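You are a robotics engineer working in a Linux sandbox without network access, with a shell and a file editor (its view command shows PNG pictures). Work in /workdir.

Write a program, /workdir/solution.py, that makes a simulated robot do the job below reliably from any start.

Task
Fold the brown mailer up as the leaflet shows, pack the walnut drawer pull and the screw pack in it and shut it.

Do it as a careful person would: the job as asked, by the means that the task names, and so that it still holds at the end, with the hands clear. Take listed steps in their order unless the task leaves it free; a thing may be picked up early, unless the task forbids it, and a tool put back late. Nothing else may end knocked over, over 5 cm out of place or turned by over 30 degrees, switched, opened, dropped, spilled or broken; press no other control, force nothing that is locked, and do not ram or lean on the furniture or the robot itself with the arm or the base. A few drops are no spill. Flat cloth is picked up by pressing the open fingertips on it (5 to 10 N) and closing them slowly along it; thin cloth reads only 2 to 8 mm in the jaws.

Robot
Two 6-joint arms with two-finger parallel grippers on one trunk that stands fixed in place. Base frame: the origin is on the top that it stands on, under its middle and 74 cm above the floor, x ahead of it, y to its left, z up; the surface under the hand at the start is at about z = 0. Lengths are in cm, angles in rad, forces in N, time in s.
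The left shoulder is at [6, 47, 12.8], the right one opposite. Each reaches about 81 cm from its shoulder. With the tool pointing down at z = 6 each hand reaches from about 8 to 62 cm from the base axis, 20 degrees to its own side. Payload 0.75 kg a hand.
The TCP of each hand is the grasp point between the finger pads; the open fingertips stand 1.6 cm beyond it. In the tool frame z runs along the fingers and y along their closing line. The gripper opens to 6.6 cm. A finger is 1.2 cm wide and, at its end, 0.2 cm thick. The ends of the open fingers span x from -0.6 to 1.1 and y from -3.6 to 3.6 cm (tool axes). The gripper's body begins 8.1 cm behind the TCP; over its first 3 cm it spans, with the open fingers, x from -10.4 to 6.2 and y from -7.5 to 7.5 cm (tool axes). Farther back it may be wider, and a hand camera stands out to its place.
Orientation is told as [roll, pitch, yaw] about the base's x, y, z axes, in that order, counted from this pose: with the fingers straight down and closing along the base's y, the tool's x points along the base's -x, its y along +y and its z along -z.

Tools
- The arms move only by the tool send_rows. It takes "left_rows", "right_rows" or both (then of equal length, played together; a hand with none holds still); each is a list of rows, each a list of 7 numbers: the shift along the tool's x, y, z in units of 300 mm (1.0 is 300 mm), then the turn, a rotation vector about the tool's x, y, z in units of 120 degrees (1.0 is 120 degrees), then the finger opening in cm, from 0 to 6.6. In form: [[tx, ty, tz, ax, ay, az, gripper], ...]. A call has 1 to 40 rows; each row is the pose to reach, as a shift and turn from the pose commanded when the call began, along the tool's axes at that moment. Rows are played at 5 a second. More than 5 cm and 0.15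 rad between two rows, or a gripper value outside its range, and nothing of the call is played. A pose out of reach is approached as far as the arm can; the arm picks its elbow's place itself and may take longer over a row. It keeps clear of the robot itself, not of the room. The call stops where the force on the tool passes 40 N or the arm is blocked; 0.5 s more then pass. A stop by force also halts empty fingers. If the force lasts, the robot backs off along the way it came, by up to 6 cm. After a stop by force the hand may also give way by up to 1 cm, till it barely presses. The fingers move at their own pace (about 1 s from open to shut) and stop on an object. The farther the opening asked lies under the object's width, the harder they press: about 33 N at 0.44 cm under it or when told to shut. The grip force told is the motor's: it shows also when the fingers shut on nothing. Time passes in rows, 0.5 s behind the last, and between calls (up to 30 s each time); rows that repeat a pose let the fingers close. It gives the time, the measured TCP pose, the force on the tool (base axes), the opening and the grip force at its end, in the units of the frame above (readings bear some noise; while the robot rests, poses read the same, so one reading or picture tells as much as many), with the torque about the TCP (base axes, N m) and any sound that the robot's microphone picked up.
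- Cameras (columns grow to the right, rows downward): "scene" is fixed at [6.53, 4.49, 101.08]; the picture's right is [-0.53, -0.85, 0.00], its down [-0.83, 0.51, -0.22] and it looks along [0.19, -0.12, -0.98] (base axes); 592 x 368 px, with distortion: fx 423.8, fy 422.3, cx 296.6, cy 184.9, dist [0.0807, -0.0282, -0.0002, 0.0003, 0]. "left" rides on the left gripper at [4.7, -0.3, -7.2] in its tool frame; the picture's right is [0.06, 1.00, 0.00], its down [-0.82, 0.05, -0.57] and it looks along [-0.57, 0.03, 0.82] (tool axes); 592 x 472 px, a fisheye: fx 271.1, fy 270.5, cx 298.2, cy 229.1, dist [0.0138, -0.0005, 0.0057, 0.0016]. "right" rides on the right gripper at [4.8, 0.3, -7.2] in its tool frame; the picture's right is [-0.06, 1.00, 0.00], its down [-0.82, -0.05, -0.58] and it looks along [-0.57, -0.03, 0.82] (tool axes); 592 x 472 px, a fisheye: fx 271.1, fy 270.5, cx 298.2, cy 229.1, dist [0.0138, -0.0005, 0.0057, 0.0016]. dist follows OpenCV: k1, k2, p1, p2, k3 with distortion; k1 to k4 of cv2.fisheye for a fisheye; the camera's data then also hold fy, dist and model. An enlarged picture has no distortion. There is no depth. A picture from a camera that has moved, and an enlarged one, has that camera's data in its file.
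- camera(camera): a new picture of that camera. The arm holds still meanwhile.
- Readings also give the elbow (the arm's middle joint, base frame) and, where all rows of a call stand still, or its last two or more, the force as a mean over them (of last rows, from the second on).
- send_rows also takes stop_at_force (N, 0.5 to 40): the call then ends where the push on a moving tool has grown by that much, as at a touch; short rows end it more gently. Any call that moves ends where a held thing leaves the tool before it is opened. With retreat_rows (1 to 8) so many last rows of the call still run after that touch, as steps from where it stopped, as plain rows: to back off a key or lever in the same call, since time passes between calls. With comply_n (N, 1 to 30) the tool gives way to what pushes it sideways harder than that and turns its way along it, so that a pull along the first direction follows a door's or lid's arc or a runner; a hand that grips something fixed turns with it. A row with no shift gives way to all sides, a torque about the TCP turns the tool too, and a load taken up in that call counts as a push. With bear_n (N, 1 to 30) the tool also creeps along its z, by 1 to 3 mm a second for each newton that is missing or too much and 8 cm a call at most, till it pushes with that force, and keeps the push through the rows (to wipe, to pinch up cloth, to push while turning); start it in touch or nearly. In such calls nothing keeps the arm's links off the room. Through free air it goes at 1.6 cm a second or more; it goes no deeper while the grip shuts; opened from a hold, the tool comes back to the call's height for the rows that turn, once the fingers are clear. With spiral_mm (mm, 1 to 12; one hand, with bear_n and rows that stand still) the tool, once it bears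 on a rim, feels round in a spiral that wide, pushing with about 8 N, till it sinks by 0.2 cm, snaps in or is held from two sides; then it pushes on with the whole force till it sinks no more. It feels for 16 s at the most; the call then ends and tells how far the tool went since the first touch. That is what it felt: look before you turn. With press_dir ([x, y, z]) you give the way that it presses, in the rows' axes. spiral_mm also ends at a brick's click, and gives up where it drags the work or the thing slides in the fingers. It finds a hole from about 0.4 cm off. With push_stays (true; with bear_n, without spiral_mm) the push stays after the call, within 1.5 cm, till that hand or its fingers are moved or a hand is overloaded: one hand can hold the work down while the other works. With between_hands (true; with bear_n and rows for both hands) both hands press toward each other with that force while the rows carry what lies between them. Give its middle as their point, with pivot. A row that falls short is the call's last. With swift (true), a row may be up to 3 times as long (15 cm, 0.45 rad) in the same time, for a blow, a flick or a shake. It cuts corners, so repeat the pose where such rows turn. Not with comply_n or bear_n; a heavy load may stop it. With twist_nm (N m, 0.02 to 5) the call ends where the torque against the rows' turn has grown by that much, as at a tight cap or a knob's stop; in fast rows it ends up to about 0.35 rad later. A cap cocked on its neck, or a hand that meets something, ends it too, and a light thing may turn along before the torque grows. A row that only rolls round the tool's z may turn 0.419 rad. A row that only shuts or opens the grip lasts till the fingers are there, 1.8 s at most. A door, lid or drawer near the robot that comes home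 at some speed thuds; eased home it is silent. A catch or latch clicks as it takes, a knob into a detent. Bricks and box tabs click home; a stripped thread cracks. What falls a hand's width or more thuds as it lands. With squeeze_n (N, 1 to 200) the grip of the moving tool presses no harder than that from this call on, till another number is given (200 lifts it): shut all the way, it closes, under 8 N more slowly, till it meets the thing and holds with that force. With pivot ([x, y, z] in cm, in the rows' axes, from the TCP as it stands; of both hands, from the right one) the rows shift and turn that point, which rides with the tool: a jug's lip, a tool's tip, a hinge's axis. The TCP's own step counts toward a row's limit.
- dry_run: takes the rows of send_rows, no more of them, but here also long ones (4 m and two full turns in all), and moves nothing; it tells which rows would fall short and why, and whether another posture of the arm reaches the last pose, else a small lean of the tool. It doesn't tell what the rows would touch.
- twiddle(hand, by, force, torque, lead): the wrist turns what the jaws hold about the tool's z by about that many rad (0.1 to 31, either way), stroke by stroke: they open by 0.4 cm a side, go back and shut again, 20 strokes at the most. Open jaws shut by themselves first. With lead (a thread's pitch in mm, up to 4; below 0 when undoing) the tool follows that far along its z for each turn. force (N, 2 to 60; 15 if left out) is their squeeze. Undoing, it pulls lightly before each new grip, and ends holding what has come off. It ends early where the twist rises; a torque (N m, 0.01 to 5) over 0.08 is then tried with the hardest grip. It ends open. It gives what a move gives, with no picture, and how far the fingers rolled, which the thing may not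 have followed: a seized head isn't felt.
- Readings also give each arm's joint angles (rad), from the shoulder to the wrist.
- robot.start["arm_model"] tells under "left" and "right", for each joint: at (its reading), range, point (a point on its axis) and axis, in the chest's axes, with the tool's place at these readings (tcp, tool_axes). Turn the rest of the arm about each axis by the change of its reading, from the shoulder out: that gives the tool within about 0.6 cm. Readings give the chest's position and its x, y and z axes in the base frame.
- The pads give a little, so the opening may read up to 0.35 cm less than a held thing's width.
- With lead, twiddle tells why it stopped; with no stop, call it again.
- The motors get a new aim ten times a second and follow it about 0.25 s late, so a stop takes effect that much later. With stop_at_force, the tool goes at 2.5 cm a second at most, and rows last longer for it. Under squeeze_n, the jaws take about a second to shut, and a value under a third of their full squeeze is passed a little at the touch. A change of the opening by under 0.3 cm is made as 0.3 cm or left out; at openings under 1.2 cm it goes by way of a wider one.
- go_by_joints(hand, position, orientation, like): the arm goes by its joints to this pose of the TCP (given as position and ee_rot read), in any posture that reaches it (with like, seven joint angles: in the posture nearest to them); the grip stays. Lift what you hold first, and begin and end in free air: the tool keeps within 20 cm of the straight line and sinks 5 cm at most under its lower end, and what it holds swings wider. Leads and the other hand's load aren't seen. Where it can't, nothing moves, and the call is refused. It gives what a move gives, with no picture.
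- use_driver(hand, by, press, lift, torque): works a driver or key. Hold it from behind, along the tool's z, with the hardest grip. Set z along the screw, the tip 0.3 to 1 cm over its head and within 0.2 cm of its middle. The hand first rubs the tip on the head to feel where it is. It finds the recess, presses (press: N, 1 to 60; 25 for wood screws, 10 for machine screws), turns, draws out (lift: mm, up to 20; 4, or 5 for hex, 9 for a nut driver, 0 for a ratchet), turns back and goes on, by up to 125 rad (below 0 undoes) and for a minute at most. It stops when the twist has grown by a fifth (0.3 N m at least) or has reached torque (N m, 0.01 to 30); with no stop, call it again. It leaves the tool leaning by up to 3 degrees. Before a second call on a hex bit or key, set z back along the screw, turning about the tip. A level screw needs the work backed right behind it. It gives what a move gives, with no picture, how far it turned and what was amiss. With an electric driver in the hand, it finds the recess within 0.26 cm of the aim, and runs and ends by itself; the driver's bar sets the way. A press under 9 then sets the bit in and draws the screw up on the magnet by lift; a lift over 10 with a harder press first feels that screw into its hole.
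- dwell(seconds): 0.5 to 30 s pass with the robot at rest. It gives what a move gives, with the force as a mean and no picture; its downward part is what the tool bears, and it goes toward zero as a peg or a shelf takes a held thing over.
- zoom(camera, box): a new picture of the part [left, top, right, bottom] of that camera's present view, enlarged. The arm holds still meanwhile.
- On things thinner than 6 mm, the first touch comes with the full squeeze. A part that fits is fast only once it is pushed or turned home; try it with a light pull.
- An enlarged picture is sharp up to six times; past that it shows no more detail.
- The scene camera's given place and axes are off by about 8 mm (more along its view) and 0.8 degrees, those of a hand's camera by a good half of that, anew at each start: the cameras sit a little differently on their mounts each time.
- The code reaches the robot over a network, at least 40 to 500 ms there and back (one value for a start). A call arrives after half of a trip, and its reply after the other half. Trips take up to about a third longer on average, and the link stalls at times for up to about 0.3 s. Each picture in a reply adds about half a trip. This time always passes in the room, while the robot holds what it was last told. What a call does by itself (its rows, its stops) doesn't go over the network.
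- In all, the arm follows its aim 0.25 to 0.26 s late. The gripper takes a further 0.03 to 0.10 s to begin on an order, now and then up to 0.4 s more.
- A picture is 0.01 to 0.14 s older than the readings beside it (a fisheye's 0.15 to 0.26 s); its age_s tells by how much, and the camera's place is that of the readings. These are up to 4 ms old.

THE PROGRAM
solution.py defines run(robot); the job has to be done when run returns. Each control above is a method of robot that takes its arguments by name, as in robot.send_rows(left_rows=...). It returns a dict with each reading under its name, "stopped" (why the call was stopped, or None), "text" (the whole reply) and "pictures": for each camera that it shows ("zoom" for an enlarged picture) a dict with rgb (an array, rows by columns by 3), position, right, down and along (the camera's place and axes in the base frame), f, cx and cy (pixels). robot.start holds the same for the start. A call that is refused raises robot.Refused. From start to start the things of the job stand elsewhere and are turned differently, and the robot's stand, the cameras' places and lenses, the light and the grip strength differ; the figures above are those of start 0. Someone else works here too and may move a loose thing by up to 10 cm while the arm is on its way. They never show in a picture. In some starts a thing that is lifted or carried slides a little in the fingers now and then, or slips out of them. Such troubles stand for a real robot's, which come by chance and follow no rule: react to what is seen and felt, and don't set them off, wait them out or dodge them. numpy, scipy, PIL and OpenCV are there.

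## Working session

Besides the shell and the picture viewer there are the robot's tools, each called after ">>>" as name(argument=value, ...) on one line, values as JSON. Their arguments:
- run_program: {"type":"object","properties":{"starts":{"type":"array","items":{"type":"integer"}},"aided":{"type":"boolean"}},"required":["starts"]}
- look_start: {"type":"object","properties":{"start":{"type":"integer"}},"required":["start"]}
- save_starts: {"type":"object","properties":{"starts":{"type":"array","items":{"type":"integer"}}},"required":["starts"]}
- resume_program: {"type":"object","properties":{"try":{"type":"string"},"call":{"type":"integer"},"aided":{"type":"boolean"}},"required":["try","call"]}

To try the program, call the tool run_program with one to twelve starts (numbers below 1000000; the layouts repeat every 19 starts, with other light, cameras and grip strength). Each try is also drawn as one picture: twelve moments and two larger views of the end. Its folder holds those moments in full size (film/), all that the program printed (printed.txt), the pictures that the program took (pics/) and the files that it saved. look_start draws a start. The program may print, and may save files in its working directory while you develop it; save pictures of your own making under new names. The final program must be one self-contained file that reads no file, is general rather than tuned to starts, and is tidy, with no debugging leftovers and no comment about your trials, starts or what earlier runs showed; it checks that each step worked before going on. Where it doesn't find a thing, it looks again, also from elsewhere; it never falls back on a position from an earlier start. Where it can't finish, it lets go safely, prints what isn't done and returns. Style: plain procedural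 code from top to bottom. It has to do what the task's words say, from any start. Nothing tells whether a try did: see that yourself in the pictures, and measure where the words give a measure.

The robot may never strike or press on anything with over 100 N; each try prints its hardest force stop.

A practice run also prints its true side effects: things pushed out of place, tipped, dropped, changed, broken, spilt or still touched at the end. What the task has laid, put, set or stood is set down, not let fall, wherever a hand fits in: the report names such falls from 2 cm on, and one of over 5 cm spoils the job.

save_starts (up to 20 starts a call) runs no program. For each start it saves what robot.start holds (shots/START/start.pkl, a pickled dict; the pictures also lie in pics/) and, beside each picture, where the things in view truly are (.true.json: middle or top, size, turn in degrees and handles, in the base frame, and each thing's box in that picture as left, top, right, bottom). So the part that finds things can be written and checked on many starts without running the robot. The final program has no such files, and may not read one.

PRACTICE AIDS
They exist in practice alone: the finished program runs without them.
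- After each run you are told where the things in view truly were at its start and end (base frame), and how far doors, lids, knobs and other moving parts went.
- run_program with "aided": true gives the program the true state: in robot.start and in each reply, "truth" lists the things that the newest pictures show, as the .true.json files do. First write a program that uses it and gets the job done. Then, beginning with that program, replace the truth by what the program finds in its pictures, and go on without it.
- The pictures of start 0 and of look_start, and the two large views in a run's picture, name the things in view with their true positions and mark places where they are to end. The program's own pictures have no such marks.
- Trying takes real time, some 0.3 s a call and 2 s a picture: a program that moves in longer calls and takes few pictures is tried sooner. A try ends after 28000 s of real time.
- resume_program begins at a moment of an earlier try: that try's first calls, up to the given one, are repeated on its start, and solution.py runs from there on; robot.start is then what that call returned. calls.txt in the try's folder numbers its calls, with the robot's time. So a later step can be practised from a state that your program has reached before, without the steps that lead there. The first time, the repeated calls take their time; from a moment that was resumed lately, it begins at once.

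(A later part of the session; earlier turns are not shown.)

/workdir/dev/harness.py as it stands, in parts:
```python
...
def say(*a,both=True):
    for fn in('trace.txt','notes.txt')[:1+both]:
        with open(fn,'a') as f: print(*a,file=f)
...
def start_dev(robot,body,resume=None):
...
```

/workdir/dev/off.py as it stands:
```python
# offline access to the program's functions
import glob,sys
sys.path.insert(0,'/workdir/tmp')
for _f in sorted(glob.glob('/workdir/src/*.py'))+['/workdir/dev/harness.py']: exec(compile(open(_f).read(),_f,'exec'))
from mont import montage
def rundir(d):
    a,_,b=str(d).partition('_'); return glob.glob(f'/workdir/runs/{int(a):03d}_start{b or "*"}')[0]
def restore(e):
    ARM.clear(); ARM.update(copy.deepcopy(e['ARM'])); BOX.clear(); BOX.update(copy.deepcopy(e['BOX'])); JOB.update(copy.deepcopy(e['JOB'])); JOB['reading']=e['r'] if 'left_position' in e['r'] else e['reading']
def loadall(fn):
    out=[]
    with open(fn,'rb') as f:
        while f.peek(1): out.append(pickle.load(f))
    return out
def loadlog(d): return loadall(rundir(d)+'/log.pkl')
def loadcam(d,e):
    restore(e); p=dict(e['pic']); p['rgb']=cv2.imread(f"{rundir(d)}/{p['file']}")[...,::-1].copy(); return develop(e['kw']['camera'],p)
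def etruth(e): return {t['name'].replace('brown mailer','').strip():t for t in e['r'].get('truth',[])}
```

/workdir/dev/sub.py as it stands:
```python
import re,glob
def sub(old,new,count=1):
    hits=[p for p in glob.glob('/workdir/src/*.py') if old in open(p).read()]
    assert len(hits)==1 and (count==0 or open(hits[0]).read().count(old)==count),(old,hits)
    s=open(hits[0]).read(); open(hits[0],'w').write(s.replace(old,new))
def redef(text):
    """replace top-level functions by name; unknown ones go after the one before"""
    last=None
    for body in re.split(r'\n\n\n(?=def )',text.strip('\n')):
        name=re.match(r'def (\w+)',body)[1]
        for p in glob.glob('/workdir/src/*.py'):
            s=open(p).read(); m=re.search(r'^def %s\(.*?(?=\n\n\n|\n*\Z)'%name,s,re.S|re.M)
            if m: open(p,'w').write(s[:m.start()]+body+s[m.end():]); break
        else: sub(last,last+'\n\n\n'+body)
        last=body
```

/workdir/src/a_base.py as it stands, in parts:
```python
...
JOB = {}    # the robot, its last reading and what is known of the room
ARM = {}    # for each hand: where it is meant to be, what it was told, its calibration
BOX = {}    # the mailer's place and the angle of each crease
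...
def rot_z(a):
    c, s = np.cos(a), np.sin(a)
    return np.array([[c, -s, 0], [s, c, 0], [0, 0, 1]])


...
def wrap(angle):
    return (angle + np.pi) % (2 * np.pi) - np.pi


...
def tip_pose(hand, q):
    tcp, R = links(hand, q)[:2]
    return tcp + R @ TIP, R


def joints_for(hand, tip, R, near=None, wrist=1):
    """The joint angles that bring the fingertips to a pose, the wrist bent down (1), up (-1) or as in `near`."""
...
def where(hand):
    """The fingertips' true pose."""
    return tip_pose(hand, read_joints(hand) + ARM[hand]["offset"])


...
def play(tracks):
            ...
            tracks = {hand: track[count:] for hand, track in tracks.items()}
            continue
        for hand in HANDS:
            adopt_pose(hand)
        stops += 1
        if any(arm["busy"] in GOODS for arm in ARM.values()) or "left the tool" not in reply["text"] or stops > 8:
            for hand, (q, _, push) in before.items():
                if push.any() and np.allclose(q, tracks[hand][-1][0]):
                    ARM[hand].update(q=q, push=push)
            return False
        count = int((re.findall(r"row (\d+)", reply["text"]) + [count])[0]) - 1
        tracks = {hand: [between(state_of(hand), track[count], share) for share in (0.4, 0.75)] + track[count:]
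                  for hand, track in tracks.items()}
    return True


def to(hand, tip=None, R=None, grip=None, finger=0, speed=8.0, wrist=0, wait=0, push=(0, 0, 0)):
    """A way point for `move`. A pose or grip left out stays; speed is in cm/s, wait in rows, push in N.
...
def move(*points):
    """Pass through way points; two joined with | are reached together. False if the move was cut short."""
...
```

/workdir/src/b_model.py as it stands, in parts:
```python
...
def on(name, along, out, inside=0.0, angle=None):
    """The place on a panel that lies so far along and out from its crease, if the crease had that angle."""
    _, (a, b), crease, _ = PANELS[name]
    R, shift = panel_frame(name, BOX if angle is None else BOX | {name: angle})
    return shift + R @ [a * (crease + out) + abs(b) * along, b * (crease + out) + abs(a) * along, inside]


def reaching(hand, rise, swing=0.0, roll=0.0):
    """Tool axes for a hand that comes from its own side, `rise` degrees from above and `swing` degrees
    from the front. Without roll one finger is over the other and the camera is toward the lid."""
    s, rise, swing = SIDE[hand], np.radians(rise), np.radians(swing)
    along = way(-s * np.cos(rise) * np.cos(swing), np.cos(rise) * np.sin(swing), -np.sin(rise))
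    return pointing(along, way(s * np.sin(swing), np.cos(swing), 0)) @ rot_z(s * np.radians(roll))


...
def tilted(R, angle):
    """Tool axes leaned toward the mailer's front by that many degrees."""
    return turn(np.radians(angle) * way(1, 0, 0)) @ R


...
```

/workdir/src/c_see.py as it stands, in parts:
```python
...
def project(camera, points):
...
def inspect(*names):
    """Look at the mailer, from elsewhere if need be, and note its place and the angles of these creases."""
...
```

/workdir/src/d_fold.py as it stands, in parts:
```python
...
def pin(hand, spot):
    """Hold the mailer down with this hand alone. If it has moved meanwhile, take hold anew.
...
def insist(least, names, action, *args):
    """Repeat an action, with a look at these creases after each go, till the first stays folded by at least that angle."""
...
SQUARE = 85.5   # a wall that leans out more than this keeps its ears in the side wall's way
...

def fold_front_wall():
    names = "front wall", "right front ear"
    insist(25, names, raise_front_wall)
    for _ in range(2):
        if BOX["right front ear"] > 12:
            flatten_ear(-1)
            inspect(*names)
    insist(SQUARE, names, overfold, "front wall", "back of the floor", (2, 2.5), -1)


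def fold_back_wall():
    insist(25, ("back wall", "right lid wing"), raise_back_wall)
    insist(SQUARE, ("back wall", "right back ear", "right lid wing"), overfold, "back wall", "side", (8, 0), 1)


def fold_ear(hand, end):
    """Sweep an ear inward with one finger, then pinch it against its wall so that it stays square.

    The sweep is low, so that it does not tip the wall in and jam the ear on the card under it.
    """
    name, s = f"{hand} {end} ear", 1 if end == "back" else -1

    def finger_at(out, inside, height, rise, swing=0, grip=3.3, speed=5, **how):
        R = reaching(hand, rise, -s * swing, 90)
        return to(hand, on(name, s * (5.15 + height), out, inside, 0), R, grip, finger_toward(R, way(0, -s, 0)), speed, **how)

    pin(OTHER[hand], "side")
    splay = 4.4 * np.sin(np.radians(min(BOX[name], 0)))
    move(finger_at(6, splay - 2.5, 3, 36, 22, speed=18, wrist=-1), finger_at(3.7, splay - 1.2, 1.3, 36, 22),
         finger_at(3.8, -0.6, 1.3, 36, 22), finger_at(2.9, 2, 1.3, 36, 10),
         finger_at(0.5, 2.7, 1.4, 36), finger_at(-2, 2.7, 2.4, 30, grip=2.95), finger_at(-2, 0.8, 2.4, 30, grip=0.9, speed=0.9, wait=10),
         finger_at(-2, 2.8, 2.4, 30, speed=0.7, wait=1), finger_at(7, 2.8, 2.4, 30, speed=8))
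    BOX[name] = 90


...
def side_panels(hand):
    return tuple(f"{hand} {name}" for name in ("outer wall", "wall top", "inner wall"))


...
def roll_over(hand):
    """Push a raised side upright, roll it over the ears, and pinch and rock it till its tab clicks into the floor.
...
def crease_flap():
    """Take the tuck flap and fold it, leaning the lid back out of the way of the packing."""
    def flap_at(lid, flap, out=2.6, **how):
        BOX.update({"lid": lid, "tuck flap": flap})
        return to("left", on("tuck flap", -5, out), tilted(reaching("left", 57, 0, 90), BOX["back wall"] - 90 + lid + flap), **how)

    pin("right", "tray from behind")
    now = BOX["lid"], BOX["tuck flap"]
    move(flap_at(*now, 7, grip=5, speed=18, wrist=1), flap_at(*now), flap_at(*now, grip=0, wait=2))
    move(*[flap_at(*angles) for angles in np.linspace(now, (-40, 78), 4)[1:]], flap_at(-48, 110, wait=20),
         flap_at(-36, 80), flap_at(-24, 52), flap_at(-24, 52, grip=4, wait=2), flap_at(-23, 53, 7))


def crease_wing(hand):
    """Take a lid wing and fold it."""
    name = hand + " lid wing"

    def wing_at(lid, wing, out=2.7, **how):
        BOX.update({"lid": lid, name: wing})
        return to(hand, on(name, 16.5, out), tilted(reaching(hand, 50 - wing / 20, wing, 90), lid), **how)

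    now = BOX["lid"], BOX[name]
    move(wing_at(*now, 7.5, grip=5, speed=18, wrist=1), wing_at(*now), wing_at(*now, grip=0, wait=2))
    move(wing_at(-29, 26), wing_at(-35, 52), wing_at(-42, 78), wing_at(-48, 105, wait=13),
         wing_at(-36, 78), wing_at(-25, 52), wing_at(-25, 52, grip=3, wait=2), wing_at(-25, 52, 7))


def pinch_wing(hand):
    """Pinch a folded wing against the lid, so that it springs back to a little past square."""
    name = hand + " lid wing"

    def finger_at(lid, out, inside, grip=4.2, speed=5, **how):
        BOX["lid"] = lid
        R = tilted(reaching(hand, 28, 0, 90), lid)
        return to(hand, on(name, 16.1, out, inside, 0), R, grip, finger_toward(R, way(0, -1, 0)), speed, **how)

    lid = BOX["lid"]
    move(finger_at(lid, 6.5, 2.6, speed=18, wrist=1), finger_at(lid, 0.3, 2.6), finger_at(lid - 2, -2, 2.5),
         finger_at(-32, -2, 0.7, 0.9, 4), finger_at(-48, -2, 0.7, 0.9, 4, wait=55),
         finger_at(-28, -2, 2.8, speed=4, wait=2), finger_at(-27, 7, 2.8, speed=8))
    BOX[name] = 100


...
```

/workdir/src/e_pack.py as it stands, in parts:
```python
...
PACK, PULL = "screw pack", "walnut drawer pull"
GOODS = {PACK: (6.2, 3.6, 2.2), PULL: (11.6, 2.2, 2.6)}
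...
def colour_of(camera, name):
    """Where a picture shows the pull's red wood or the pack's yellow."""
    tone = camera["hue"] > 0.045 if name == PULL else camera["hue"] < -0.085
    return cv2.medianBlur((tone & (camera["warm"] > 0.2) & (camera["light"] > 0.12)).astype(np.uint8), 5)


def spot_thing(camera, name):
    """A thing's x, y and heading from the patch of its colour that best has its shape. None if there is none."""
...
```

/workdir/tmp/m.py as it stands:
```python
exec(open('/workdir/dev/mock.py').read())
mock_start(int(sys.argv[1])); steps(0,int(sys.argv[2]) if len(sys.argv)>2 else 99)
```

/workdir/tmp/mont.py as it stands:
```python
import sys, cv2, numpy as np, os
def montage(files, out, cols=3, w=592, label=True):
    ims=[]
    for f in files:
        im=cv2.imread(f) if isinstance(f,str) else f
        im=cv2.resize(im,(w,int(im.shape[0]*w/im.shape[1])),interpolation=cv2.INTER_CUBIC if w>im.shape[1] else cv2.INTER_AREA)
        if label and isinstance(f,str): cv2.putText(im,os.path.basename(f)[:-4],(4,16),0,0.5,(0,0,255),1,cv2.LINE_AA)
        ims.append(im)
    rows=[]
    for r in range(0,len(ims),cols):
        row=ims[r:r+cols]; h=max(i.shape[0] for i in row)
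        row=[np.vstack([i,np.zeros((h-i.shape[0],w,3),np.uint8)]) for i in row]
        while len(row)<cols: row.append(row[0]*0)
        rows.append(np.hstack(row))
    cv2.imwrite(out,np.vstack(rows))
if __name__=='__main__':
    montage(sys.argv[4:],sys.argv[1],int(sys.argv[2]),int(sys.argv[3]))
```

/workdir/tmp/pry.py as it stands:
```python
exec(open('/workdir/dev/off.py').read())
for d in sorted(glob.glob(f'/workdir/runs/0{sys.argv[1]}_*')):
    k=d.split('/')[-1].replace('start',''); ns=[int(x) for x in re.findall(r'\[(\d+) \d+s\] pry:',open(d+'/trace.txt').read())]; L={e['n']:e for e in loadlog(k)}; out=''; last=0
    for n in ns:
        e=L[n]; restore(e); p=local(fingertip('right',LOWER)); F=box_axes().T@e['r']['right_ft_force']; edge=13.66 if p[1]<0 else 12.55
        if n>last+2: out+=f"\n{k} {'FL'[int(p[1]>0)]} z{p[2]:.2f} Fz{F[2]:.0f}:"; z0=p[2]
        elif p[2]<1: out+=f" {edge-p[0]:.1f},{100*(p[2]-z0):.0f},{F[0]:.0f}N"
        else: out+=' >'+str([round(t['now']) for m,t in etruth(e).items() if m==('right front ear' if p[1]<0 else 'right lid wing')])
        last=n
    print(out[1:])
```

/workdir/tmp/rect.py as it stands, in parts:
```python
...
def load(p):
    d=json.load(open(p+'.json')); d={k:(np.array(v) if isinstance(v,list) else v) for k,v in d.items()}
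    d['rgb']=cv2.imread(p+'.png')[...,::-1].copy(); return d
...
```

```bash
cd /workdir && ./tr 54 44 247 258; cat dev/e.py | head -20; cat > tmp/ed.py <<'E'
exec(open('/workdir/dev/sub.py').read())
sub('''                    ARM[hand].update(q=q, push=push)
''','''                    tip, R = tip_pose(hand, q)
                    ARM[hand].update(q=joints_for(hand, np.r_[where(hand)[0][:2], tip[2]], R, q), push=push)
''')
sub('def finger_at(out, inside, height, rise, swing=0, grip=3.3,','def finger_at(out, inside, height, rise, swing=0, grip=4,')
sub('''         finger_at(3.8, -0.6, 1.3, 36, 22), finger_at(2.9, 2, 1.3, 36, 10),
         finger_at(0.5, 2.7, 1.4, 36), finger_at(-2, 2.7, 2.4, 30, grip=2.95), finger_at(-2, 0.8, 2.4, 30, grip=0.9, speed=0.9, wait=10),
         finger_at(-2, 2.8, 2.4, 30, speed=0.7, wait=1), finger_at(7, 2.8, 2.4, 30, speed=8))
''','''         finger_at(3.8, -0.6, 1.3, 36, 22), finger_at(2.9, 2, 1.3, 36, 10), finger_at(0.5, 2.7, 1.4, 36),
         finger_at(-0.6, 2.7, 1.85, 33), finger_at(-0.9, 2.7, 2, 32, grip=3.1, wait=1), finger_at(-2, 2.7, 2.4, 30, grip=2.95),
         finger_at(-2, 0.8, 2.4, 30, grip=0.9, speed=0.9, wait=10), finger_at(-2, 2.8, 2.4, 30, grip=3.3, speed=0.7, wait=1))
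    move(finger_at(7, 2.8, 2.4, 30, grip=3.3, speed=8))
''')
sub('''finger_at(-48, -2, 0.7, 0.9, 4, wait=55),
         finger_at(-28, -2, 2.8, speed=4, wait=2), finger_at(-27, 7, 2.8, speed=8))
''','''finger_at(-48, -2, 0.7, 0.9, 4, wait=55), finger_at(-28, -2, 2.8, speed=4, wait=2))
    move(finger_at(-27, 7, 2.8, speed=8))
''')
redef('''
def crease_wing(hand):
    """Take a lid wing and fold it, letting the lid lean back under the load."""
    bend_wing(hand, ((-29, 26), (-35, 52), (-42, 78)), (-48, 105), ((-36, 78), (-25, 52)))
''')
redef('''
def fold_back_wall():
    names = "back wall", "right back ear", "right lid wing"
    insist(25, names[::2], raise_back_wall)
    insist(SQUARE, names, overfold, "back wall", "side", (8, 0), 1)
    for _ in range(2):
        if BOX["right lid wing"] > 6:   # pried up, it would catch the camera of the hand that folds the side
            pin("left", "side")
            lid = BOX["lid"]
            bend_wing("right", [(lid, -5)], (lid, -28), [(lid, -2)])
            inspect(*names)
''')
sub('''def fold_front_wall():''','''def bend_wing(hand, there, farthest, back):
    """Take a lid wing between the fingers and lead it through pairs of angles, the lid's and its own."""
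    name = hand + " lid wing"

    def wing_at(lid, wing, out=2.7, **how):
        BOX.update({"lid": lid, name: wing})
        return to(hand, on(name, 16.5, out), tilted(reaching(hand, 50 - wing / 20, wing, 90), lid), **how)

    now = BOX["lid"], BOX[name]
    if move(wing_at(*now, 7.5, grip=5, speed=18, wrist=1), wing_at(*now), wing_at(*now, grip=0, wait=2)):
        move(*[wing_at(*key) for key in there], wing_at(*farthest, wait=13), *[wing_at(*key) for key in back])
    move(to(hand, grip=3, wait=2), wing_at(*back[-1], 7))


def fold_front_wall():''')
sub('''    move(flap_at(*now, 7, grip=5, speed=18, wrist=1), flap_at(*now), flap_at(*now, grip=0, wait=2))
    move(*[flap_at(*angles) for angles in np.linspace(now, (-40, 78), 4)[1:]], flap_at(-48, 110, wait=20),
         flap_at(-36, 80), flap_at(-24, 52), flap_at(-24, 52, grip=4, wait=2), flap_at(-23, 53, 7))
''','''    if move(flap_at(*now, 7, grip=5, speed=18, wrist=1), flap_at(*now), flap_at(*now, grip=0, wait=2)):
        move(*[flap_at(*angles) for angles in np.linspace(now, (-40, 78), 4)[1:]], flap_at(-48, 110, wait=20),
             flap_at(-36, 80), flap_at(-24, 52))
    move(to("left", grip=4, wait=2), flap_at(-23, 53, 7))
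''')
E
python3 tmp/ed.py; python3 tmp/m.py 6 | grep -v "^overfold\|^roll_over"
```

```text
[247] see fold_side d[1 -1 -1] bw=84/82 fw=86/88 row=47/52? rwt=60/43? riw=39/73 BAD
[249] nudge_back_wall: bw=88 | 17.7,0.6,-91 | l[-1 0 -2] r[1 1 -1]
[251] roll_over: rbe=89 row=86 | 17.7,0.6,-91 | l[-2 0 -2] r[3 1 -2]
[252] roll_over: rbe=92 riw=84 rwt=50 | 17.7,0.7,-91 | l[-2 0 -2] r[2 1 -1]
[253] roll_over: rbe=89 rfe=89 riw=94 rwt=56 | 17.7,0.7,-91 | l[-2 0 -2] r[2 2 0]g2.32
[254] roll_over: riw=104 row=88 rwt=54 | 17.7,0.7,-91 | l[-2 0 -2] r[1 1 1]
[255] roll_over: riw=115 row=90 rwt=65 | 17.7,0.7,-91 | l[-2 0 -2] r[-1 1 1]g0.79
[256] roll_over: riw=132 rwt=30 | 17.7,0.6,-91 | l[-2 0 -2] r[-4 2 3]g1.46
 ! 257 heard: click
[257] roll_over: riw=100 rwt=81 | 17.7,0.6,-91 | l[-1 -1 -2] r[1 0 1]g1.10
[258] roll_over: riw=102 rwt=77 | 17.7,0.6,-91 | l[-1 -1 -2] r[0 1 -2]
def body():
    globals()['nudge_back_wall']=lambda h:0; steps(0,7)
def run(robot): start_dev(robot,body,[(48,33,216)])
-- 1 ind the mailer 21
-- 2 he goods aside 64
-- 3 r to its place 97
raise_front_wall: 10.8s [-0.5  0.7  1.1] [ 0.6 -0.5  1.3] hands=1.41
-- 4 the front wall 220
-- 5  the back wall 352
-- 6 ld in the ears 445
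-- 7 ight side wall 529
-- 8 left side wall 613
-- 9 wings and flap 737
-- 10 the screw pack 766
-- 11 he drawer pull 791
-- 12 shut the lid 850
```

```bash
cd /workdir && python3 tmp/pry.py 54; grep -h "plough\|raise_front_wall:\|flatten_ear" runs/054_start*/trace.txt | grep -v ":  |" | sed 's/ [0-9]*s\]/]/; s/|.*//' | tr '\n' ' ' | sed 's/\[[0-9]*\] //g; s/plough: //g; s/raise_front_wall:/R/g; s/flatten_ear:/F/g; s/  */ /g' | fold -w 220; echo; ./tr 54 53 40 62; ./tr 54 46 23 50
```

```text
054_19 F z0.24 Fz13: -0.9,11,5N -0.1,2,11N >[36] >[15]
054_19 L z0.15 Fz6: -1.6,1,1N -0.7,10,3N -0.1,0,7N >[37] >[15]
054_24 F z0.33 Fz15: -0.8,7,6N 0.1,8,6N 0.1,-1,8N 0.3,-2,7N 0.5,-1,14N 0.5,-2,19N >[35] >[14]
054_24 L z0.07 Fz4: -1.6,-21,-1N -1.6,-21,0N -1.6,-21,3N -0.7,-7,3N 0.0,-19,5N 0.0,-19,7N >[34] >[13]
054_26 F z0.22 Fz15: -0.9,7,4N -0.1,2,6N -0.0,1,13N >[37] >[15]
054_26 L z0.14 Fz6: -1.5,0,-1N -0.7,21,5N -0.1,0,7N >[38] >[16]
054_39 F z0.33 Fz13: -0.8,1,4N 0.0,18,3N 0.1,16,12N 0.1,14,17N >[36] >[15]
054_39 L z0.02 Fz4: -1.4,-0,1N -1.4,0,4N -0.6,23,3N -0.1,3,6N -0.1,3,8N >[36] >[14]
054_40 F z0.30 Fz17: -0.9,10,4N 0.1,3,8N 0.1,2,12N 0.2,3,18N >[38] >[16]
054_40 L z0.11 Fz3: -1.5,-11,1N -1.5,-12,2N -0.5,5,4N -0.2,-11,6N -0.1,-13,12N >[37] >[16]
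054_44 F z0.22 Fz15: -0.7,0,4N -0.2,13,11N >[38] >[16]
054_44 L z0.11 Fz7: -1.5,-0,-1N -0.6,25,4N -0.2,-2,7N >[36] >[14]
054_46 F z0.08 Fz5: -1.5,-1,4N -0.8,9,5N -0.3,-1,16N >[38] >[16]
054_46 L z0.20 Fz6: -1.6,-1,4N -0.7,9,4N -0.1,-1,7N >[41] >[18]
054_47 F z0.21 Fz10: -0.8,4,4N 0.0,5,4N 0.2,11,5N 0.3,10,4N 0.4,0,12N 0.4,0,17N >[34] >[13]
054_47 L z0.02 Fz4: -1.6,-10,0N -1.5,-18,1N -1.5,-18,2N -0.6,3,3N 0.1,-14,4N 0.1,-15,8N 0.1,-17,10N >[35] >[14]
054_51 F z0.20 Fz6: -1.0,4,14N -0.0,6,7N -0.0,4,12N >[35] >[14]
054_51 L z0.15 Fz4: -1.5,0,4N -0.8,7,3N 0.0,11,5N 0.1,4,9N >[32] >[11]
054_52 F z0.20 Fz12: -1.0,-1,11N -0.1,10,13N -0.0,9,18N >[36] >[15]
054_52 L z0.19 Fz7: -1.4,-1,2N -0.7,25,4N -0.1,0,7N -0.0,1,11N >[39] >[16]
054_53 F z0.27 Fz12: -0.9,-1,5N -0.2,-3,18N >[36] >[15]
054_53 L z0.15 Fz5: -1.5,1,0N -0.7,22,4N -0.3,-2,10N >[38] >[16]
054_55 F z0.18 Fz15: -0.8,1,8N 0.1,15,4N 0.1,6,7N 0.2,3,8N >[38] >[16]
054_55 L z0.25 Fz6: -0.6,25,4N -0.0,1,7N 0.0,1,7N 0.0,1,11N >[45] >[20]
rfe=25 R fw=50 rfe=17 F fw=42 rfe=3 rlw=28 rfe=26 R fw=52 rfe=16 F fw=47 rfe=3 rlw=26 rfe=25 R fw=51 rfe=17 F fw=43 rfe=3 rlw=28 rfe=25 R fw=51 rfe=17 F fw=44 rfe=3 rlw=28 rfe=26 R fw=52 rfe=18 F fw=44 rfe=3 rlw=27 rfe=2
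7 R fw=50 rfe=18 F fw=44 rfe=5 rlw=28 rfe=26 R fw=49 rfe=18 F fw=43 rfe=4 rlw=28 rfe=26 R fw=53 rfe=16 F fw=48 rfe=3 rlw=28 rfe=25 R fw=51 rfe=16 F fw=44 rfe=3 rlw=27 rfe=25 R fw=49 rfe=16 F fw=42 rfe=3 rlw=28 rfe=26 R f
w=49 rfe=17 F fw=41 rfe=4 rlw=28 rfe=24 R fw=50 rfe=18 F fw=43 rfe=3 rlw=30 
[40] take: | 17.6,8.7,-105 | l[0 0 4] r[1 0 -1]g3.46
[41] put: | 17.6,8.7,-105 | l[0 1 4] r[0 0 0]g3.46
[42] put: | 17.6,8.7,-105 | l[0 0 4] r[1 0 0]
[43] hover_over: | 17.6,8.7,-105 | l[0 0 4] r[0 0 1]
[44] spot pull right [6.1 -18.1 28.7] [5.9, -17.9, 1.3] 28.0 0
[45] take: | 17.6,8.7,-105 | l[0 0 4] r[1 0 -1]g2.08
[46] take: | 17.6,8.7,-105 | l[0 0 4] r[1 0 -1]g2.08
 ! 47 stopped in row 21 (right hand): the held thing left the tool
[47] put: | 17.6,8.7,-105 | l[0 0 0] r[0 0 0]
[48] put: | 17.6,8.7,-105 | l[0 0 0] r[1 -2 -1]
[49] spot pull scene [30.9 -45.2 -182. ] [30.8, -45.4, 1.3] 0.0 0
[50] hover_over: | 17.6,8.7,-105 | l[0 0 0] r[1 -2 -2]
[51] spot pull right [31.1 -44.9 0.8] [30.8, -45.4, 1.3] 0.0 0
[52] take: | 17.6,8.7,-105 | l[0 0 0] r[0 -2 -2]g2.08
[53] take: | 17.6,8.7,-105 | l[0 0 0] r[0 -2 -2]g2.08
[54] put: | 17.6,8.7,-105 | l[0 0 0] r[0 -2 -1]g2.08
[55] put: | 17.6,8.7,-105 | l[0 0 0] r[0 -2 -2]
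[55] MARK 2 he goods aside: | 17.6,8.7,-105 | l[0 0 0] r[0 -2 -2]
[59] see place_blank d[0 0 1]
[60] slide_blank: | 18.3,1.0,-92 | l[-1 0 -1] r[0 -3 -2]
[23] survey [27.3 -0.2 -50.5] shift [0.35 -0.04 0. ] views 13
[23] MARK 1 ind the mailer: | 26.9,-0.2,-51 | l[0 -1 1] r[1 0 0]
[24] spot pack scene None [16.4, -33.7, 1.1] -50.0 0
[26] sightings: | 26.9,-0.2,-51 | l[1 -1 0] r[0 0 0]
[27] spot pack right None [16.4, -33.7, 1.1] -50.0 0
[28] spot pack scene None [16.4, -33.7, 1.1] -50.0 0
[30] sightings: | 26.9,-0.2,-51 | l[2 -2 -1] r[0 0 0]
[31] spot pack left None [16.4, -33.7, 1.1] -50.0 0
[32] spot pack scene None [16.4, -33.7, 1.1] -50.0 0
[34] sightings: | 26.9,-0.2,-51 | l[-1 1 -1] r[1 -1 0]
[35] spot pack right None [16.4, -33.7, 1.1] -50.0 0
[36] spot pack scene None [16.4, -33.7, 1.1] -50.0 0
[38] sightings: | 26.9,-0.2,-51 | l[0 0 -1] r[0 1 0]
[39] spot pack left [16.7 -33.6 121.4] [16.4, -33.7, 1.1] -50.0 0
[41] hover_over: | 26.9,-0.2,-51 | l[0 1 0] r[1 -2 0]
[42] spot pack right [16.6 -34.3 132.5] [16.4, -33.7, 1.1] -50.0 0
[43] hover_over: | 26.9,-0.2,-51 | l[0 0 0] r[1 -1 -1]
[44] spot pack right [16.5 -34.2 127.8] [16.4, -33.7, 1.1] -50.0 0
[45] spot pull scene [40.7 -33.4 -151.2] [39.9, -33.7, 1.3] -151.0 0
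[46] hover_over: | 26.9,-0.2,-51 | l[0 0 -1] r[1 -1 0]
[47] spot pull right [40.3 -33.4 29.4] [39.9, -33.7, 1.3] -151.0 0
[48] hover_over: | 26.9,-0.2,-51 | l[0 1 -1] r[0 0 1]
[49] spot pull right [40.3 -33.4 29.4] [39.9, -33.7, 1.3] -151.0 0
[50] take: | 26.9,-0.2,-51 | l[-1 1 0] r[-1 -1 0]g2.10
```

```bash
cd /workdir && cat > tmp/s.py <<'E'
exec(open('/workdir/dev/off.py').read())
d='54_46'; L={e['n']:e for e in loadlog(d)}; ims=[]
for n in (27,28,32,35,39,42):
    c=loadcam(d,L[n]); im=c['rgb'][...,::-1].copy(); m=colour_of(c,PACK); im[(cv2.dilate(m,np.ones((3,3),np.uint8))-m)>0]=(255,0,255)
    p=project(c,np.array([[16.7,-33.7,1.1]]))[0]; cv2.circle(im,tuple(p.astype(int)),40,(0,255,0),1); print(n,p)
    ims.append(cv2.resize(im,(480,int(480*im.shape[0]/im.shape[1])))); ims[-1]=np.pad(ims[-1],((0,383-len(ims[-1])),(0,0),(0,0)))
cv2.imwrite('tmp/a.png',np.vstack([np.hstack(ims[:3]),np.hstack(ims[3:])]))
E
python3 tmp/s.py
```

```text
27 [377.27  98.58]
28 [399.73 206.36]
32 [399.73 206.36]
35 [339.93 -37.45]
39 [262.47 336.94]
42 [304.69 135.05]
```

View /workdir/tmp/a.png

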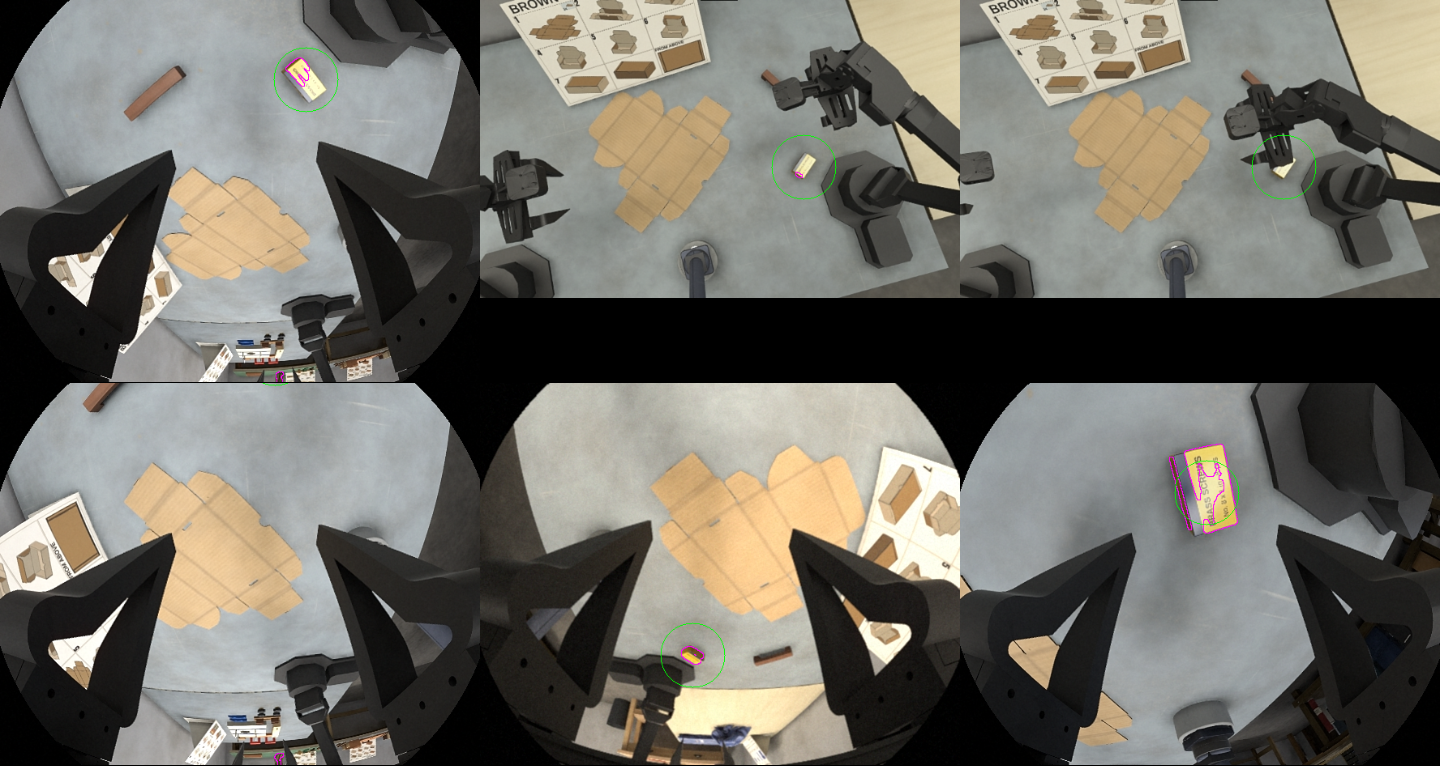

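```bash
cd /workdir && cat > tmp/sp0.py <<'E'
exec(open('/workdir/dev/off.py').read())
# every picture of the first steps with the true goods
out=[]
for d in sorted(glob.glob('/workdir/runs/0*_start*')):
    k=d.split('/')[-1].replace('start','')
    if int(k[:3])<40 or not os.path.exists(d+'/log.pkl'): continue
    L=loadlog(k)
    if not L or L[0]['n']!=1: continue
    cal=[e for e in L if 'shift' in e['JOB']]
    if not cal: continue
    for e in L:
        if 'pic' in e and (e['name']=='camera' or e['JOB'].get('done',0) in(9,10)):
            T={n:t for n,t in etruth(e).items() if n in GOODS}
            if 'shift' not in e['JOB']:
                if e['n']>8: continue
                e['JOB'].update(errors=cal[0]['JOB']['errors'],shift=cal[0]['JOB']['shift'])
            out.append((k,e,T))
pickle.dump(out,open('tmp/goods.pkl','wb')); print(len(out),len({k for k,_,_ in out}))
d='54_46'; L={e['n']:e for e in loadlog(d)}
for n in (27,28,42):
    c=loadcam(d,L[n]); p=project(c,np.array([[16.7+a*.64,-33.7-a*.77,2.2] for a in(-2.4,-1.2,0,1.2,2.4)])).round().astype(int)
    print(JOB['table'][c['name']],*[f"{c['rgb'][y,x]} l{c['light'][y,x]:.2f} w{c['warm'][y,x]:.2f} h{c['hue'][y,x]:.3f}" for x,y in p],sep='\n  ')
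E
python3 tmp/sp0.py; ls shots | wc -l
```

```text
19Traceback (most recent call last):
  File "/workdir/tmp/sp0.py", line 8, in <module>
    if not L or L[0]['n']!=1: continue
                ~~~~^^^^^
TypeError: list indices must be integers or slices, not str
```

```bash
cd /workdir && sed -i "s/if not L or L\[0\]\['n'\]!=1/if not L or isinstance(L[0],list) or L[0]['n']!=1/" tmp/sp0.py && python3 tmp/sp0.py
```

```text
1362 40
[174.86 180.29 181.32]
  [255 255 209] l1.34 w0.23 h-0.067
  [254 253 206] l1.33 w0.23 h-0.066
  [254 255 200] l1.32 w0.26 h-0.083
  [255 253 182] l1.29 w0.36 h-0.115
  [255 242 152] l1.21 w0.52 h-0.139
[148.53 153.15 147.98]
  [245 233 163] l1.43 w0.39 h-0.084
  [246 236 172] l1.45 w0.34 h-0.071
  [247 241 185] l1.48 w0.28 h-0.062
  [245 240 188] l1.50 w0.25 h-0.056
  [246 240 186] l1.49 w0.27 h-0.057
[155.42 160.83 162.61]
  [224 193  97] l1.08 w0.84 h-0.172
  [236 212 134] l1.21 w0.59 h-0.110
  [244 234 178] l1.38 w0.35 h-0.073
  [246 235 179] l1.37 w0.36 h-0.075
  [240 220 134] l1.25 w0.61 h-0.136
```

```bash
cd /workdir && cat > tmp/sp1.py <<'E'
exec(open('/workdir/dev/off.py').read())
D=pickle.load(open('tmp/goods.pkl','rb'))
old=colour_of
def v(a,b,w):
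    def f(camera,name):
        return cv2.medianBlur(((camera['hue']<np.maximum(-0.085,-a*camera['warm']-b))&(camera['warm']>w)&(camera['light']>0.12)&((camera['hue']<-0.085)&(camera['warm']>0.2)|(camera['light']>1.1))).astype(np.uint8),5)
    return f
V=[old,v(.12,.015,.13),v(.1,.012,.1),v(.14,.012,.16)]
res=[]
for k,e,T in D[int(sys.argv[1])::2]:
    if e['JOB'].get('done',0)==2 and e['n']%3: continue
    c=loadcam(k,e); row=[]
    for f in V:
        colour_of=f; p=spot_thing(c,PACK); t=T.get(PACK)
        row.append((np.nan,np.nan) if p is None else (99,0) if t is None else (np.linalg.norm(p[:2]-t['centre'][:2]-JOB['shift'][:2]),abs(np.degrees(wrap(2*(p[2]-np.radians(t['yaw'])))/2))))
    res.append((k,e['n'],c['name'],e['JOB'].get('done',0),PACK in T,np.array(row)))
pickle.dump(res,open(f'tmp/sp_{sys.argv[1]}.pkl','wb'))
E
cat > tmp/sp2.py <<'E'
import pickle,numpy as np
np.set_printoptions(precision=1,suppress=True)
R=sum((pickle.load(open(f'/workdir/tmp/sp_{i}.pkl','rb')) for i in(0,1)),[])
for cam in(('scene',),('left','right')):
    A=np.array([r[5] for r in R if r[4] and r[2] in cam]); B=np.array([r[5] for r in R if not r[4] and r[2] in cam])
    print(cam,len(A),'found',(A[:,:,0]<3).sum(0),'wrong',(A[:,:,0]>=3).sum(0),'ghost',(B[:,:,0]>0).sum(0),'of',len(B),'yaw>10',((A[:,:,1]>10)&(A[:,:,0]<3)).sum(0),'med',np.nanmedian(A[:,:,0],0)*10)
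for r in R:
    if (r[5][:,0]>=3).any(): print(*r[:5],r[5][:,0])
E
(python3 tmp/sp1.py 0 & python3 tmp/sp1.py 1; wait); python3 tmp/sp2.py | head -40
```

```text
('scene',) 317 found [174 175 191 175] wrong [2 2 2 2] ghost [0 0 0 0] of 5 yaw>10 [36 35 32 35] med [5.  5.  4.9 5.1]
('left', 'right') 650 found [401 402 402 402] wrong [24 24 24 24] ghost [0 0 0 0] of 12 yaw>10 [60 60 59 60] med [6.3 6.1 6.  6.1]
048_20 352 left 9 True [11.7 11.7 11.7 11.7]
048_21 358 left 9 True [12.2 12.2 12.2 12.2]
048_25 329 left 9 True [11.9 11.9 11.9 11.9]
048_28 346 left 9 True [12.2 12.2 12.2 12.2]
048_36 335 left 9 True [12.5 12.5 12.5 12.5]
053_19 339 left 9 True [12.3 12.3 12.3 12.3]
053_22 369 right 9 True [13.3 13.3 13.3 13.3]
053_23 342 left 9 True [12.2 12.2 12.2 12.2]
053_24 382 scene 9 True [6.9 6.9 6.9 6.9]
053_26 342 left 9 True [11.9 11.9 11.9 11.9]
053_29 338 left 9 True [12.9 12.9 12.9 12.9]
053_37 349 left 9 True [11.4 11.4 11.4 11.4]
054_24 405 scene 9 True [6.9 6.9 6.9 6.9]
054_39 359 left 9 True [12.7 12.7 12.7 12.7]
054_47 392 left 9 True [12.4 12.4 12.4 12.4]
054_51 377 right 9 True [12.8 12.8 12.8 12.8]
054_52 360 left 9 True [12.3 12.3 12.3 12.3]
048_27 338 left 9 True [12.7 12.7 12.7 12.7]
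048_34 333 left 9 True [12.2 12.2 12.2 12.2]
053_24 383 left 9 True [11.2 11.2 11.2 11.2]
053_30 341 left 9 True [11.8 11.8 11.8 11.8]
053_31 339 left 9 True [12.1 12.1 12.1 12.1]
053_35 347 left 9 True [12.5 12.5 12.5 12.5]
054_24 406 left 9 True [11.5 11.5 11.5 11.5]
054_44 351 left 9 True [12.4 12.4 12.4 12.4]
054_55 372 left 9 True [12.2 12.2 12.2 12.2]
```

```bash
cd /workdir && cat > tmp/ed.py <<'E'
exec(open('/workdir/dev/sub.py').read())
redef('''
def colour_of(camera, name):
    """Where a picture shows the pull's red wood or the pack's yellow, which glare may have paled."""
    hue, warm, light = camera["hue"], camera["warm"], camera["light"]
    mask = (hue > 0.045 if name == PULL else hue < -0.085) & (warm > 0.2) & (light > 0.12)
    if name == PACK:
        mask |= (hue < -0.1 * warm - 0.012) & (warm > 0.1) & (light > 1.1)
    return cv2.medianBlur(mask.astype(np.uint8), 5)
''')
E
python3 tmp/ed.py; cat > tmp/sp3.py <<'E'
exec(open('/workdir/dev/off.py').read())
D=pickle.load(open('tmp/goods.pkl','rb')); ims=[]; seen=set()
for k,e,T in D:
    if e['JOB'].get('done',0)!=1 or int(k[:3])<53: continue
    c=loadcam(k,e)
    for g,t in T.items():
        p=project(c,np.array([t['centre']]))[0]
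        if (k[4:],c['name'],g) in seen or not(30<p[0]<560 and 30<p[1]<340) or spot_thing(c,g) is not None: continue
        seen.add((k[4:],c['name'],g)); im=cv2.resize(cv2.getRectSubPix(c['rgb'][...,::-1].copy(),(70,70),tuple(p)),(140,140)); m=cv2.resize(cv2.getRectSubPix(colour_of(c,g),(70,70),tuple(p)),(140,140))
        im[(cv2.dilate(m,np.ones((3,3),np.uint8))-m)>0]=(255,0,255); ims.append(cv2.putText(im,f"{k[4:]} {c['name'][0]} {g[-4:]}",(2,12),0,.4,(0,0,255)))
print(len(ims)); ims=ims[:50]
while len(ims)%10: ims.append(ims[0]*0)
cv2.imwrite('tmp/a.png',np.vstack([np.hstack(ims[i:i+10]) for i in range(0,len(ims),10)]))
E
python3 tmp/sp3.py
```

```text
27
```

View /workdir/tmp/a.png

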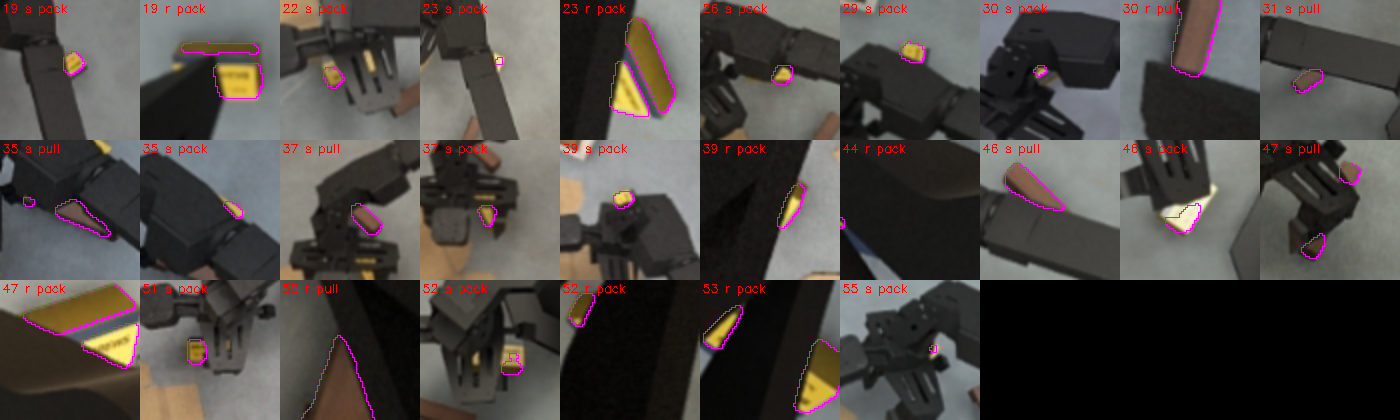

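```bash
cd /workdir && cat > tmp/sp4.py <<'E'
exec(open('/workdir/dev/off.py').read())
D=pickle.load(open('tmp/goods.pkl','rb')); out={g:[] for g in GOODS}; ims=[]
for k,e,T in D:
    if e['name']!='camera' or e['kw']['camera']=='scene' or e['JOB'].get('done',0) not in(1,9,10) or int(k[:3])<48: continue
    restore(e); tip=where(e['kw']['camera'])[0]
    for g,t in T.items():
        if tip[2]<12 and np.linalg.norm(tip[:2]-t['centre'][:2])<5.5:
            c=loadcam(k,e); p=spot_thing(c,g)
            if p is None: print(k,e['n'],g,None); continue
            d=(p[:2]-t['centre'][:2]-JOB['shift'][:2])@rot_z(np.radians(t['yaw']))[:2,:2]; a=np.degrees(wrap(2*(p[2]-np.radians(t['yaw'])))/2); out[g].append([*d,a])
            if abs(d).max()>.9 or abs(a)>7: print(k,e['n'],g,d,round(a),t['tilt'])
for g,o in out.items(): o=np.abs(o); print(g,len(o),np.sqrt((o**2).mean(0)),o.max(0))
E
python3 tmp/sp4.py
```

```text
048_33 35 screw pack [ 0.65 -0.91] -3 0
048_36 330 screw pack [-1.25 -0.59] 0 0
048_36 344 walnut drawer pull [1.46 0.33] -2 0
054_46 42 screw pack [ 0.29 -0.32] 7 0
054_52 29 screw pack [ 0.59 -0.96] 1 0
054_55 32 walnut drawer pull [ 0.96 -0.24] -2 0
054_55 34 walnut drawer pull [ 1.02 -0.25] -2 0
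054_55 367 screw pack [-1.25 -0.46] -2 0
054_55 382 walnut drawer pull [1.18 0.51] -2 0
screw pack 100 [0.35 0.47 2.26] [1.25 0.96 7.48]
walnut drawer pull 94 [0.38 0.24 0.94] [1.46 0.51 2.86]
```

```bash
cd /workdir && cat > dev/e.py <<'E'
def body():
    G=globals()
    for S in (((3.2,90,0),(3.1,90,12),(3.1,90,22),(3.1,82,22),(3.1,98,22),(3.1,110,22),(3.1,84,22),(3.1,110,22)),
              ((3.25,64,0),(3.25,64,12),(3.25,64,22),(3.25,64,22),(3.25,64,22),(3.25,76,22),(3.25,90,22),(3.25,66,0),(3.1,90,0),(3.1,104,5),(3.25,70,0),(3.1,86,12),(3.1,104,17))):
        G['SEATING']=S; say('TRY',S); BOX.update(zip(side_panels('right'),(52,40,79)))
        if roll_over('right'): break
def run(robot): start_dev(robot,body,[(54,19,302)])
E
./mk dev/e.py
```

```text
(no output)
```

>>> resume_program(try="054_start19", call=302, aided=true)

```text
start 19: the program ran to its end; ended at 822 s after 29 calls; force stops 0; side effects: order box is still touched; picture: runs/055_start19/film.png
truly, at the start (base frame, cm): brown mailer middle [22.3, 5.4, 0.2], turned -62.0 degrees; walnut drawer pull middle [18.9, -28.0, 1.3], turned -86.0 degrees; brown mailer inside top [22.7, 5.6, 0.3], turned -62.0 degrees; screw pack middle [40.0, -21.4, 1.1], turned 174.0 degrees; brown mailer lid middle [36.0, 12.6, 0.2], turned to -0.0 degrees (shut 90.0, open 0.0); brown mailer back wall middle [29.2, 9.0, 0.2], turned to -0.0 degrees (shut 90.0, open 0.0); brown mailer right lid wing middle [40.8, 3.7, 0.2], turned to 0.0 degrees (shut 90.0, open 0.0); brown mailer right back ear middle [34.4, -1.0, 0.2], turned to 0.0 degrees (shut 90.0, open 0.0); brown mailer tuck flap middle [42.4, 16.0, 0.2], turned to -0.0 degrees (shut 90.0, open 0.0); brown mailer left lid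 wing middle [31.3, 21.6, 0.2], turned to 0.0 degrees (shut 90.0, open 0.0); brown mailer right outer wall middle [28.0, -5.2, 0.2], turned to -0.0 degrees (shut 90.0, open 0.0); brown mailer left back ear middle [23.8, 18.9, 0.2], turned to 0.0 degrees (shut 90.0, open 0.0); brown mailer right wall top middle [29.4, -7.9, 0.2], turned to -0.0 degrees (shut 90.0, open 0.0); brown mailer right inner wall middle [30.7, -10.4, 0.2], turned to 0.0 degrees (shut 90.0, open 0.0); brown mailer left outer wall middle [16.7, 16.0, 0.2], turned to -0.0 degrees (shut 90.0, open 0.0); mailer leaflet middle [61.5, 10.1, 13.3], turned -86.0 degrees
truly, at the end (base frame, cm): brown mailer middle [17.3, 0.1, 0.2], turned -89.0 degrees; walnut drawer pull middle [31.7, -45.1, 1.3], turned 179.0 degrees; brown mailer inside top [17.7, 0.1, 0.3], turned -89.0 degrees; screw pack middle [37.6, -37.1, 1.1], turned -160.0 degrees; brown mailer left front ear middle [14.2, 9.1, 2.8], turned to 89.4 degrees (shut 90.0, open 0.0); brown mailer left outer wall middle [17.2, 12.1, 0.2], turned to 0.9 degrees (shut 90.0, open 0.0); brown mailer right inner wall middle [17.4, -10.0, 5.5], turned to 79.3 degrees (shut 90.0, open 0.0); brown mailer right wall top middle [17.4, -12.5, 4.7], turned to 37.4 degrees (shut 90.0, open 0.0); brown mailer left back ear middle [20.3, 9.0, 2.8], turned to 92.2 degrees (shut 90.0, open 0.0); brown mailer right lid wing middle [22.6, -9.9, 10.5], turned to 16.1 degrees (shut 90.0, open 0.0); brown mailer left wall top middle [17.2, 15.1, 0.2], turned to -0.4 degrees (shut 90.0, open 0.0); brown mailer right front ear middle [14.4, -9.0, 2.8], turned to 88.5 degrees (shut 90.0, open 0.0); brown mailer right outer wall middle [17.4, -10.9, 2.3], turned to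 52.0 degrees (shut 90.0, open 0.0); brown mailer front wall middle [12.1, 0.1, 2.8], turned to 87.6 degrees (shut 90.0, open 0.0); brown mailer right back ear middle [20.5, -8.9, 2.8], turned to 88.2 degrees (shut 90.0, open 0.0); brown mailer left inner wall middle [17.2, 18.0, 0.3], turned to 0.4 degrees (shut 90.0, open 0.0)
truly, parts that move: brown mailer lid turns from 90 (shut) to 0 (open) degrees: -0 at the start, -0.3 to 7.3 on the way, -0.3 at the end; brown mailer back wall turns from 90 (shut) to 0 (open) degrees: -0 at the start, -0 to 147 on the way, 87.3 at the end; brown mailer right lid wing turns from 90 (shut) to 0 (open) degrees: 0 at the start, 0 to 36.6 on the way, 16.1 at the end; brown mailer right back ear turns from 90 (shut) to 0 (open) degrees: 0 at the start, -25.5 to 167.1 on the way, 88.2 at the end; brown mailer tuck flap turns from 90 (shut) to 0 (open) degrees: -0 at the start, -0 to 0.2 on the way, 0.2 at the end; brown mailer left lid wing turns from 90 (shut) to 0 (open) degrees: 0 at the start, 0 to 0.8 on the way, 0.6 at the end; brown mailer right outer wall turns from 90 (shut) to 0 (open) degrees: -0 at the start, -0 to 91.2 on the way, 52 at the end; brown mailer left back ear turns from 90 (shut) to 0 (open) degrees: 0 at the start, -25.5 to 166.1 on the way, 92.2 at the end
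```

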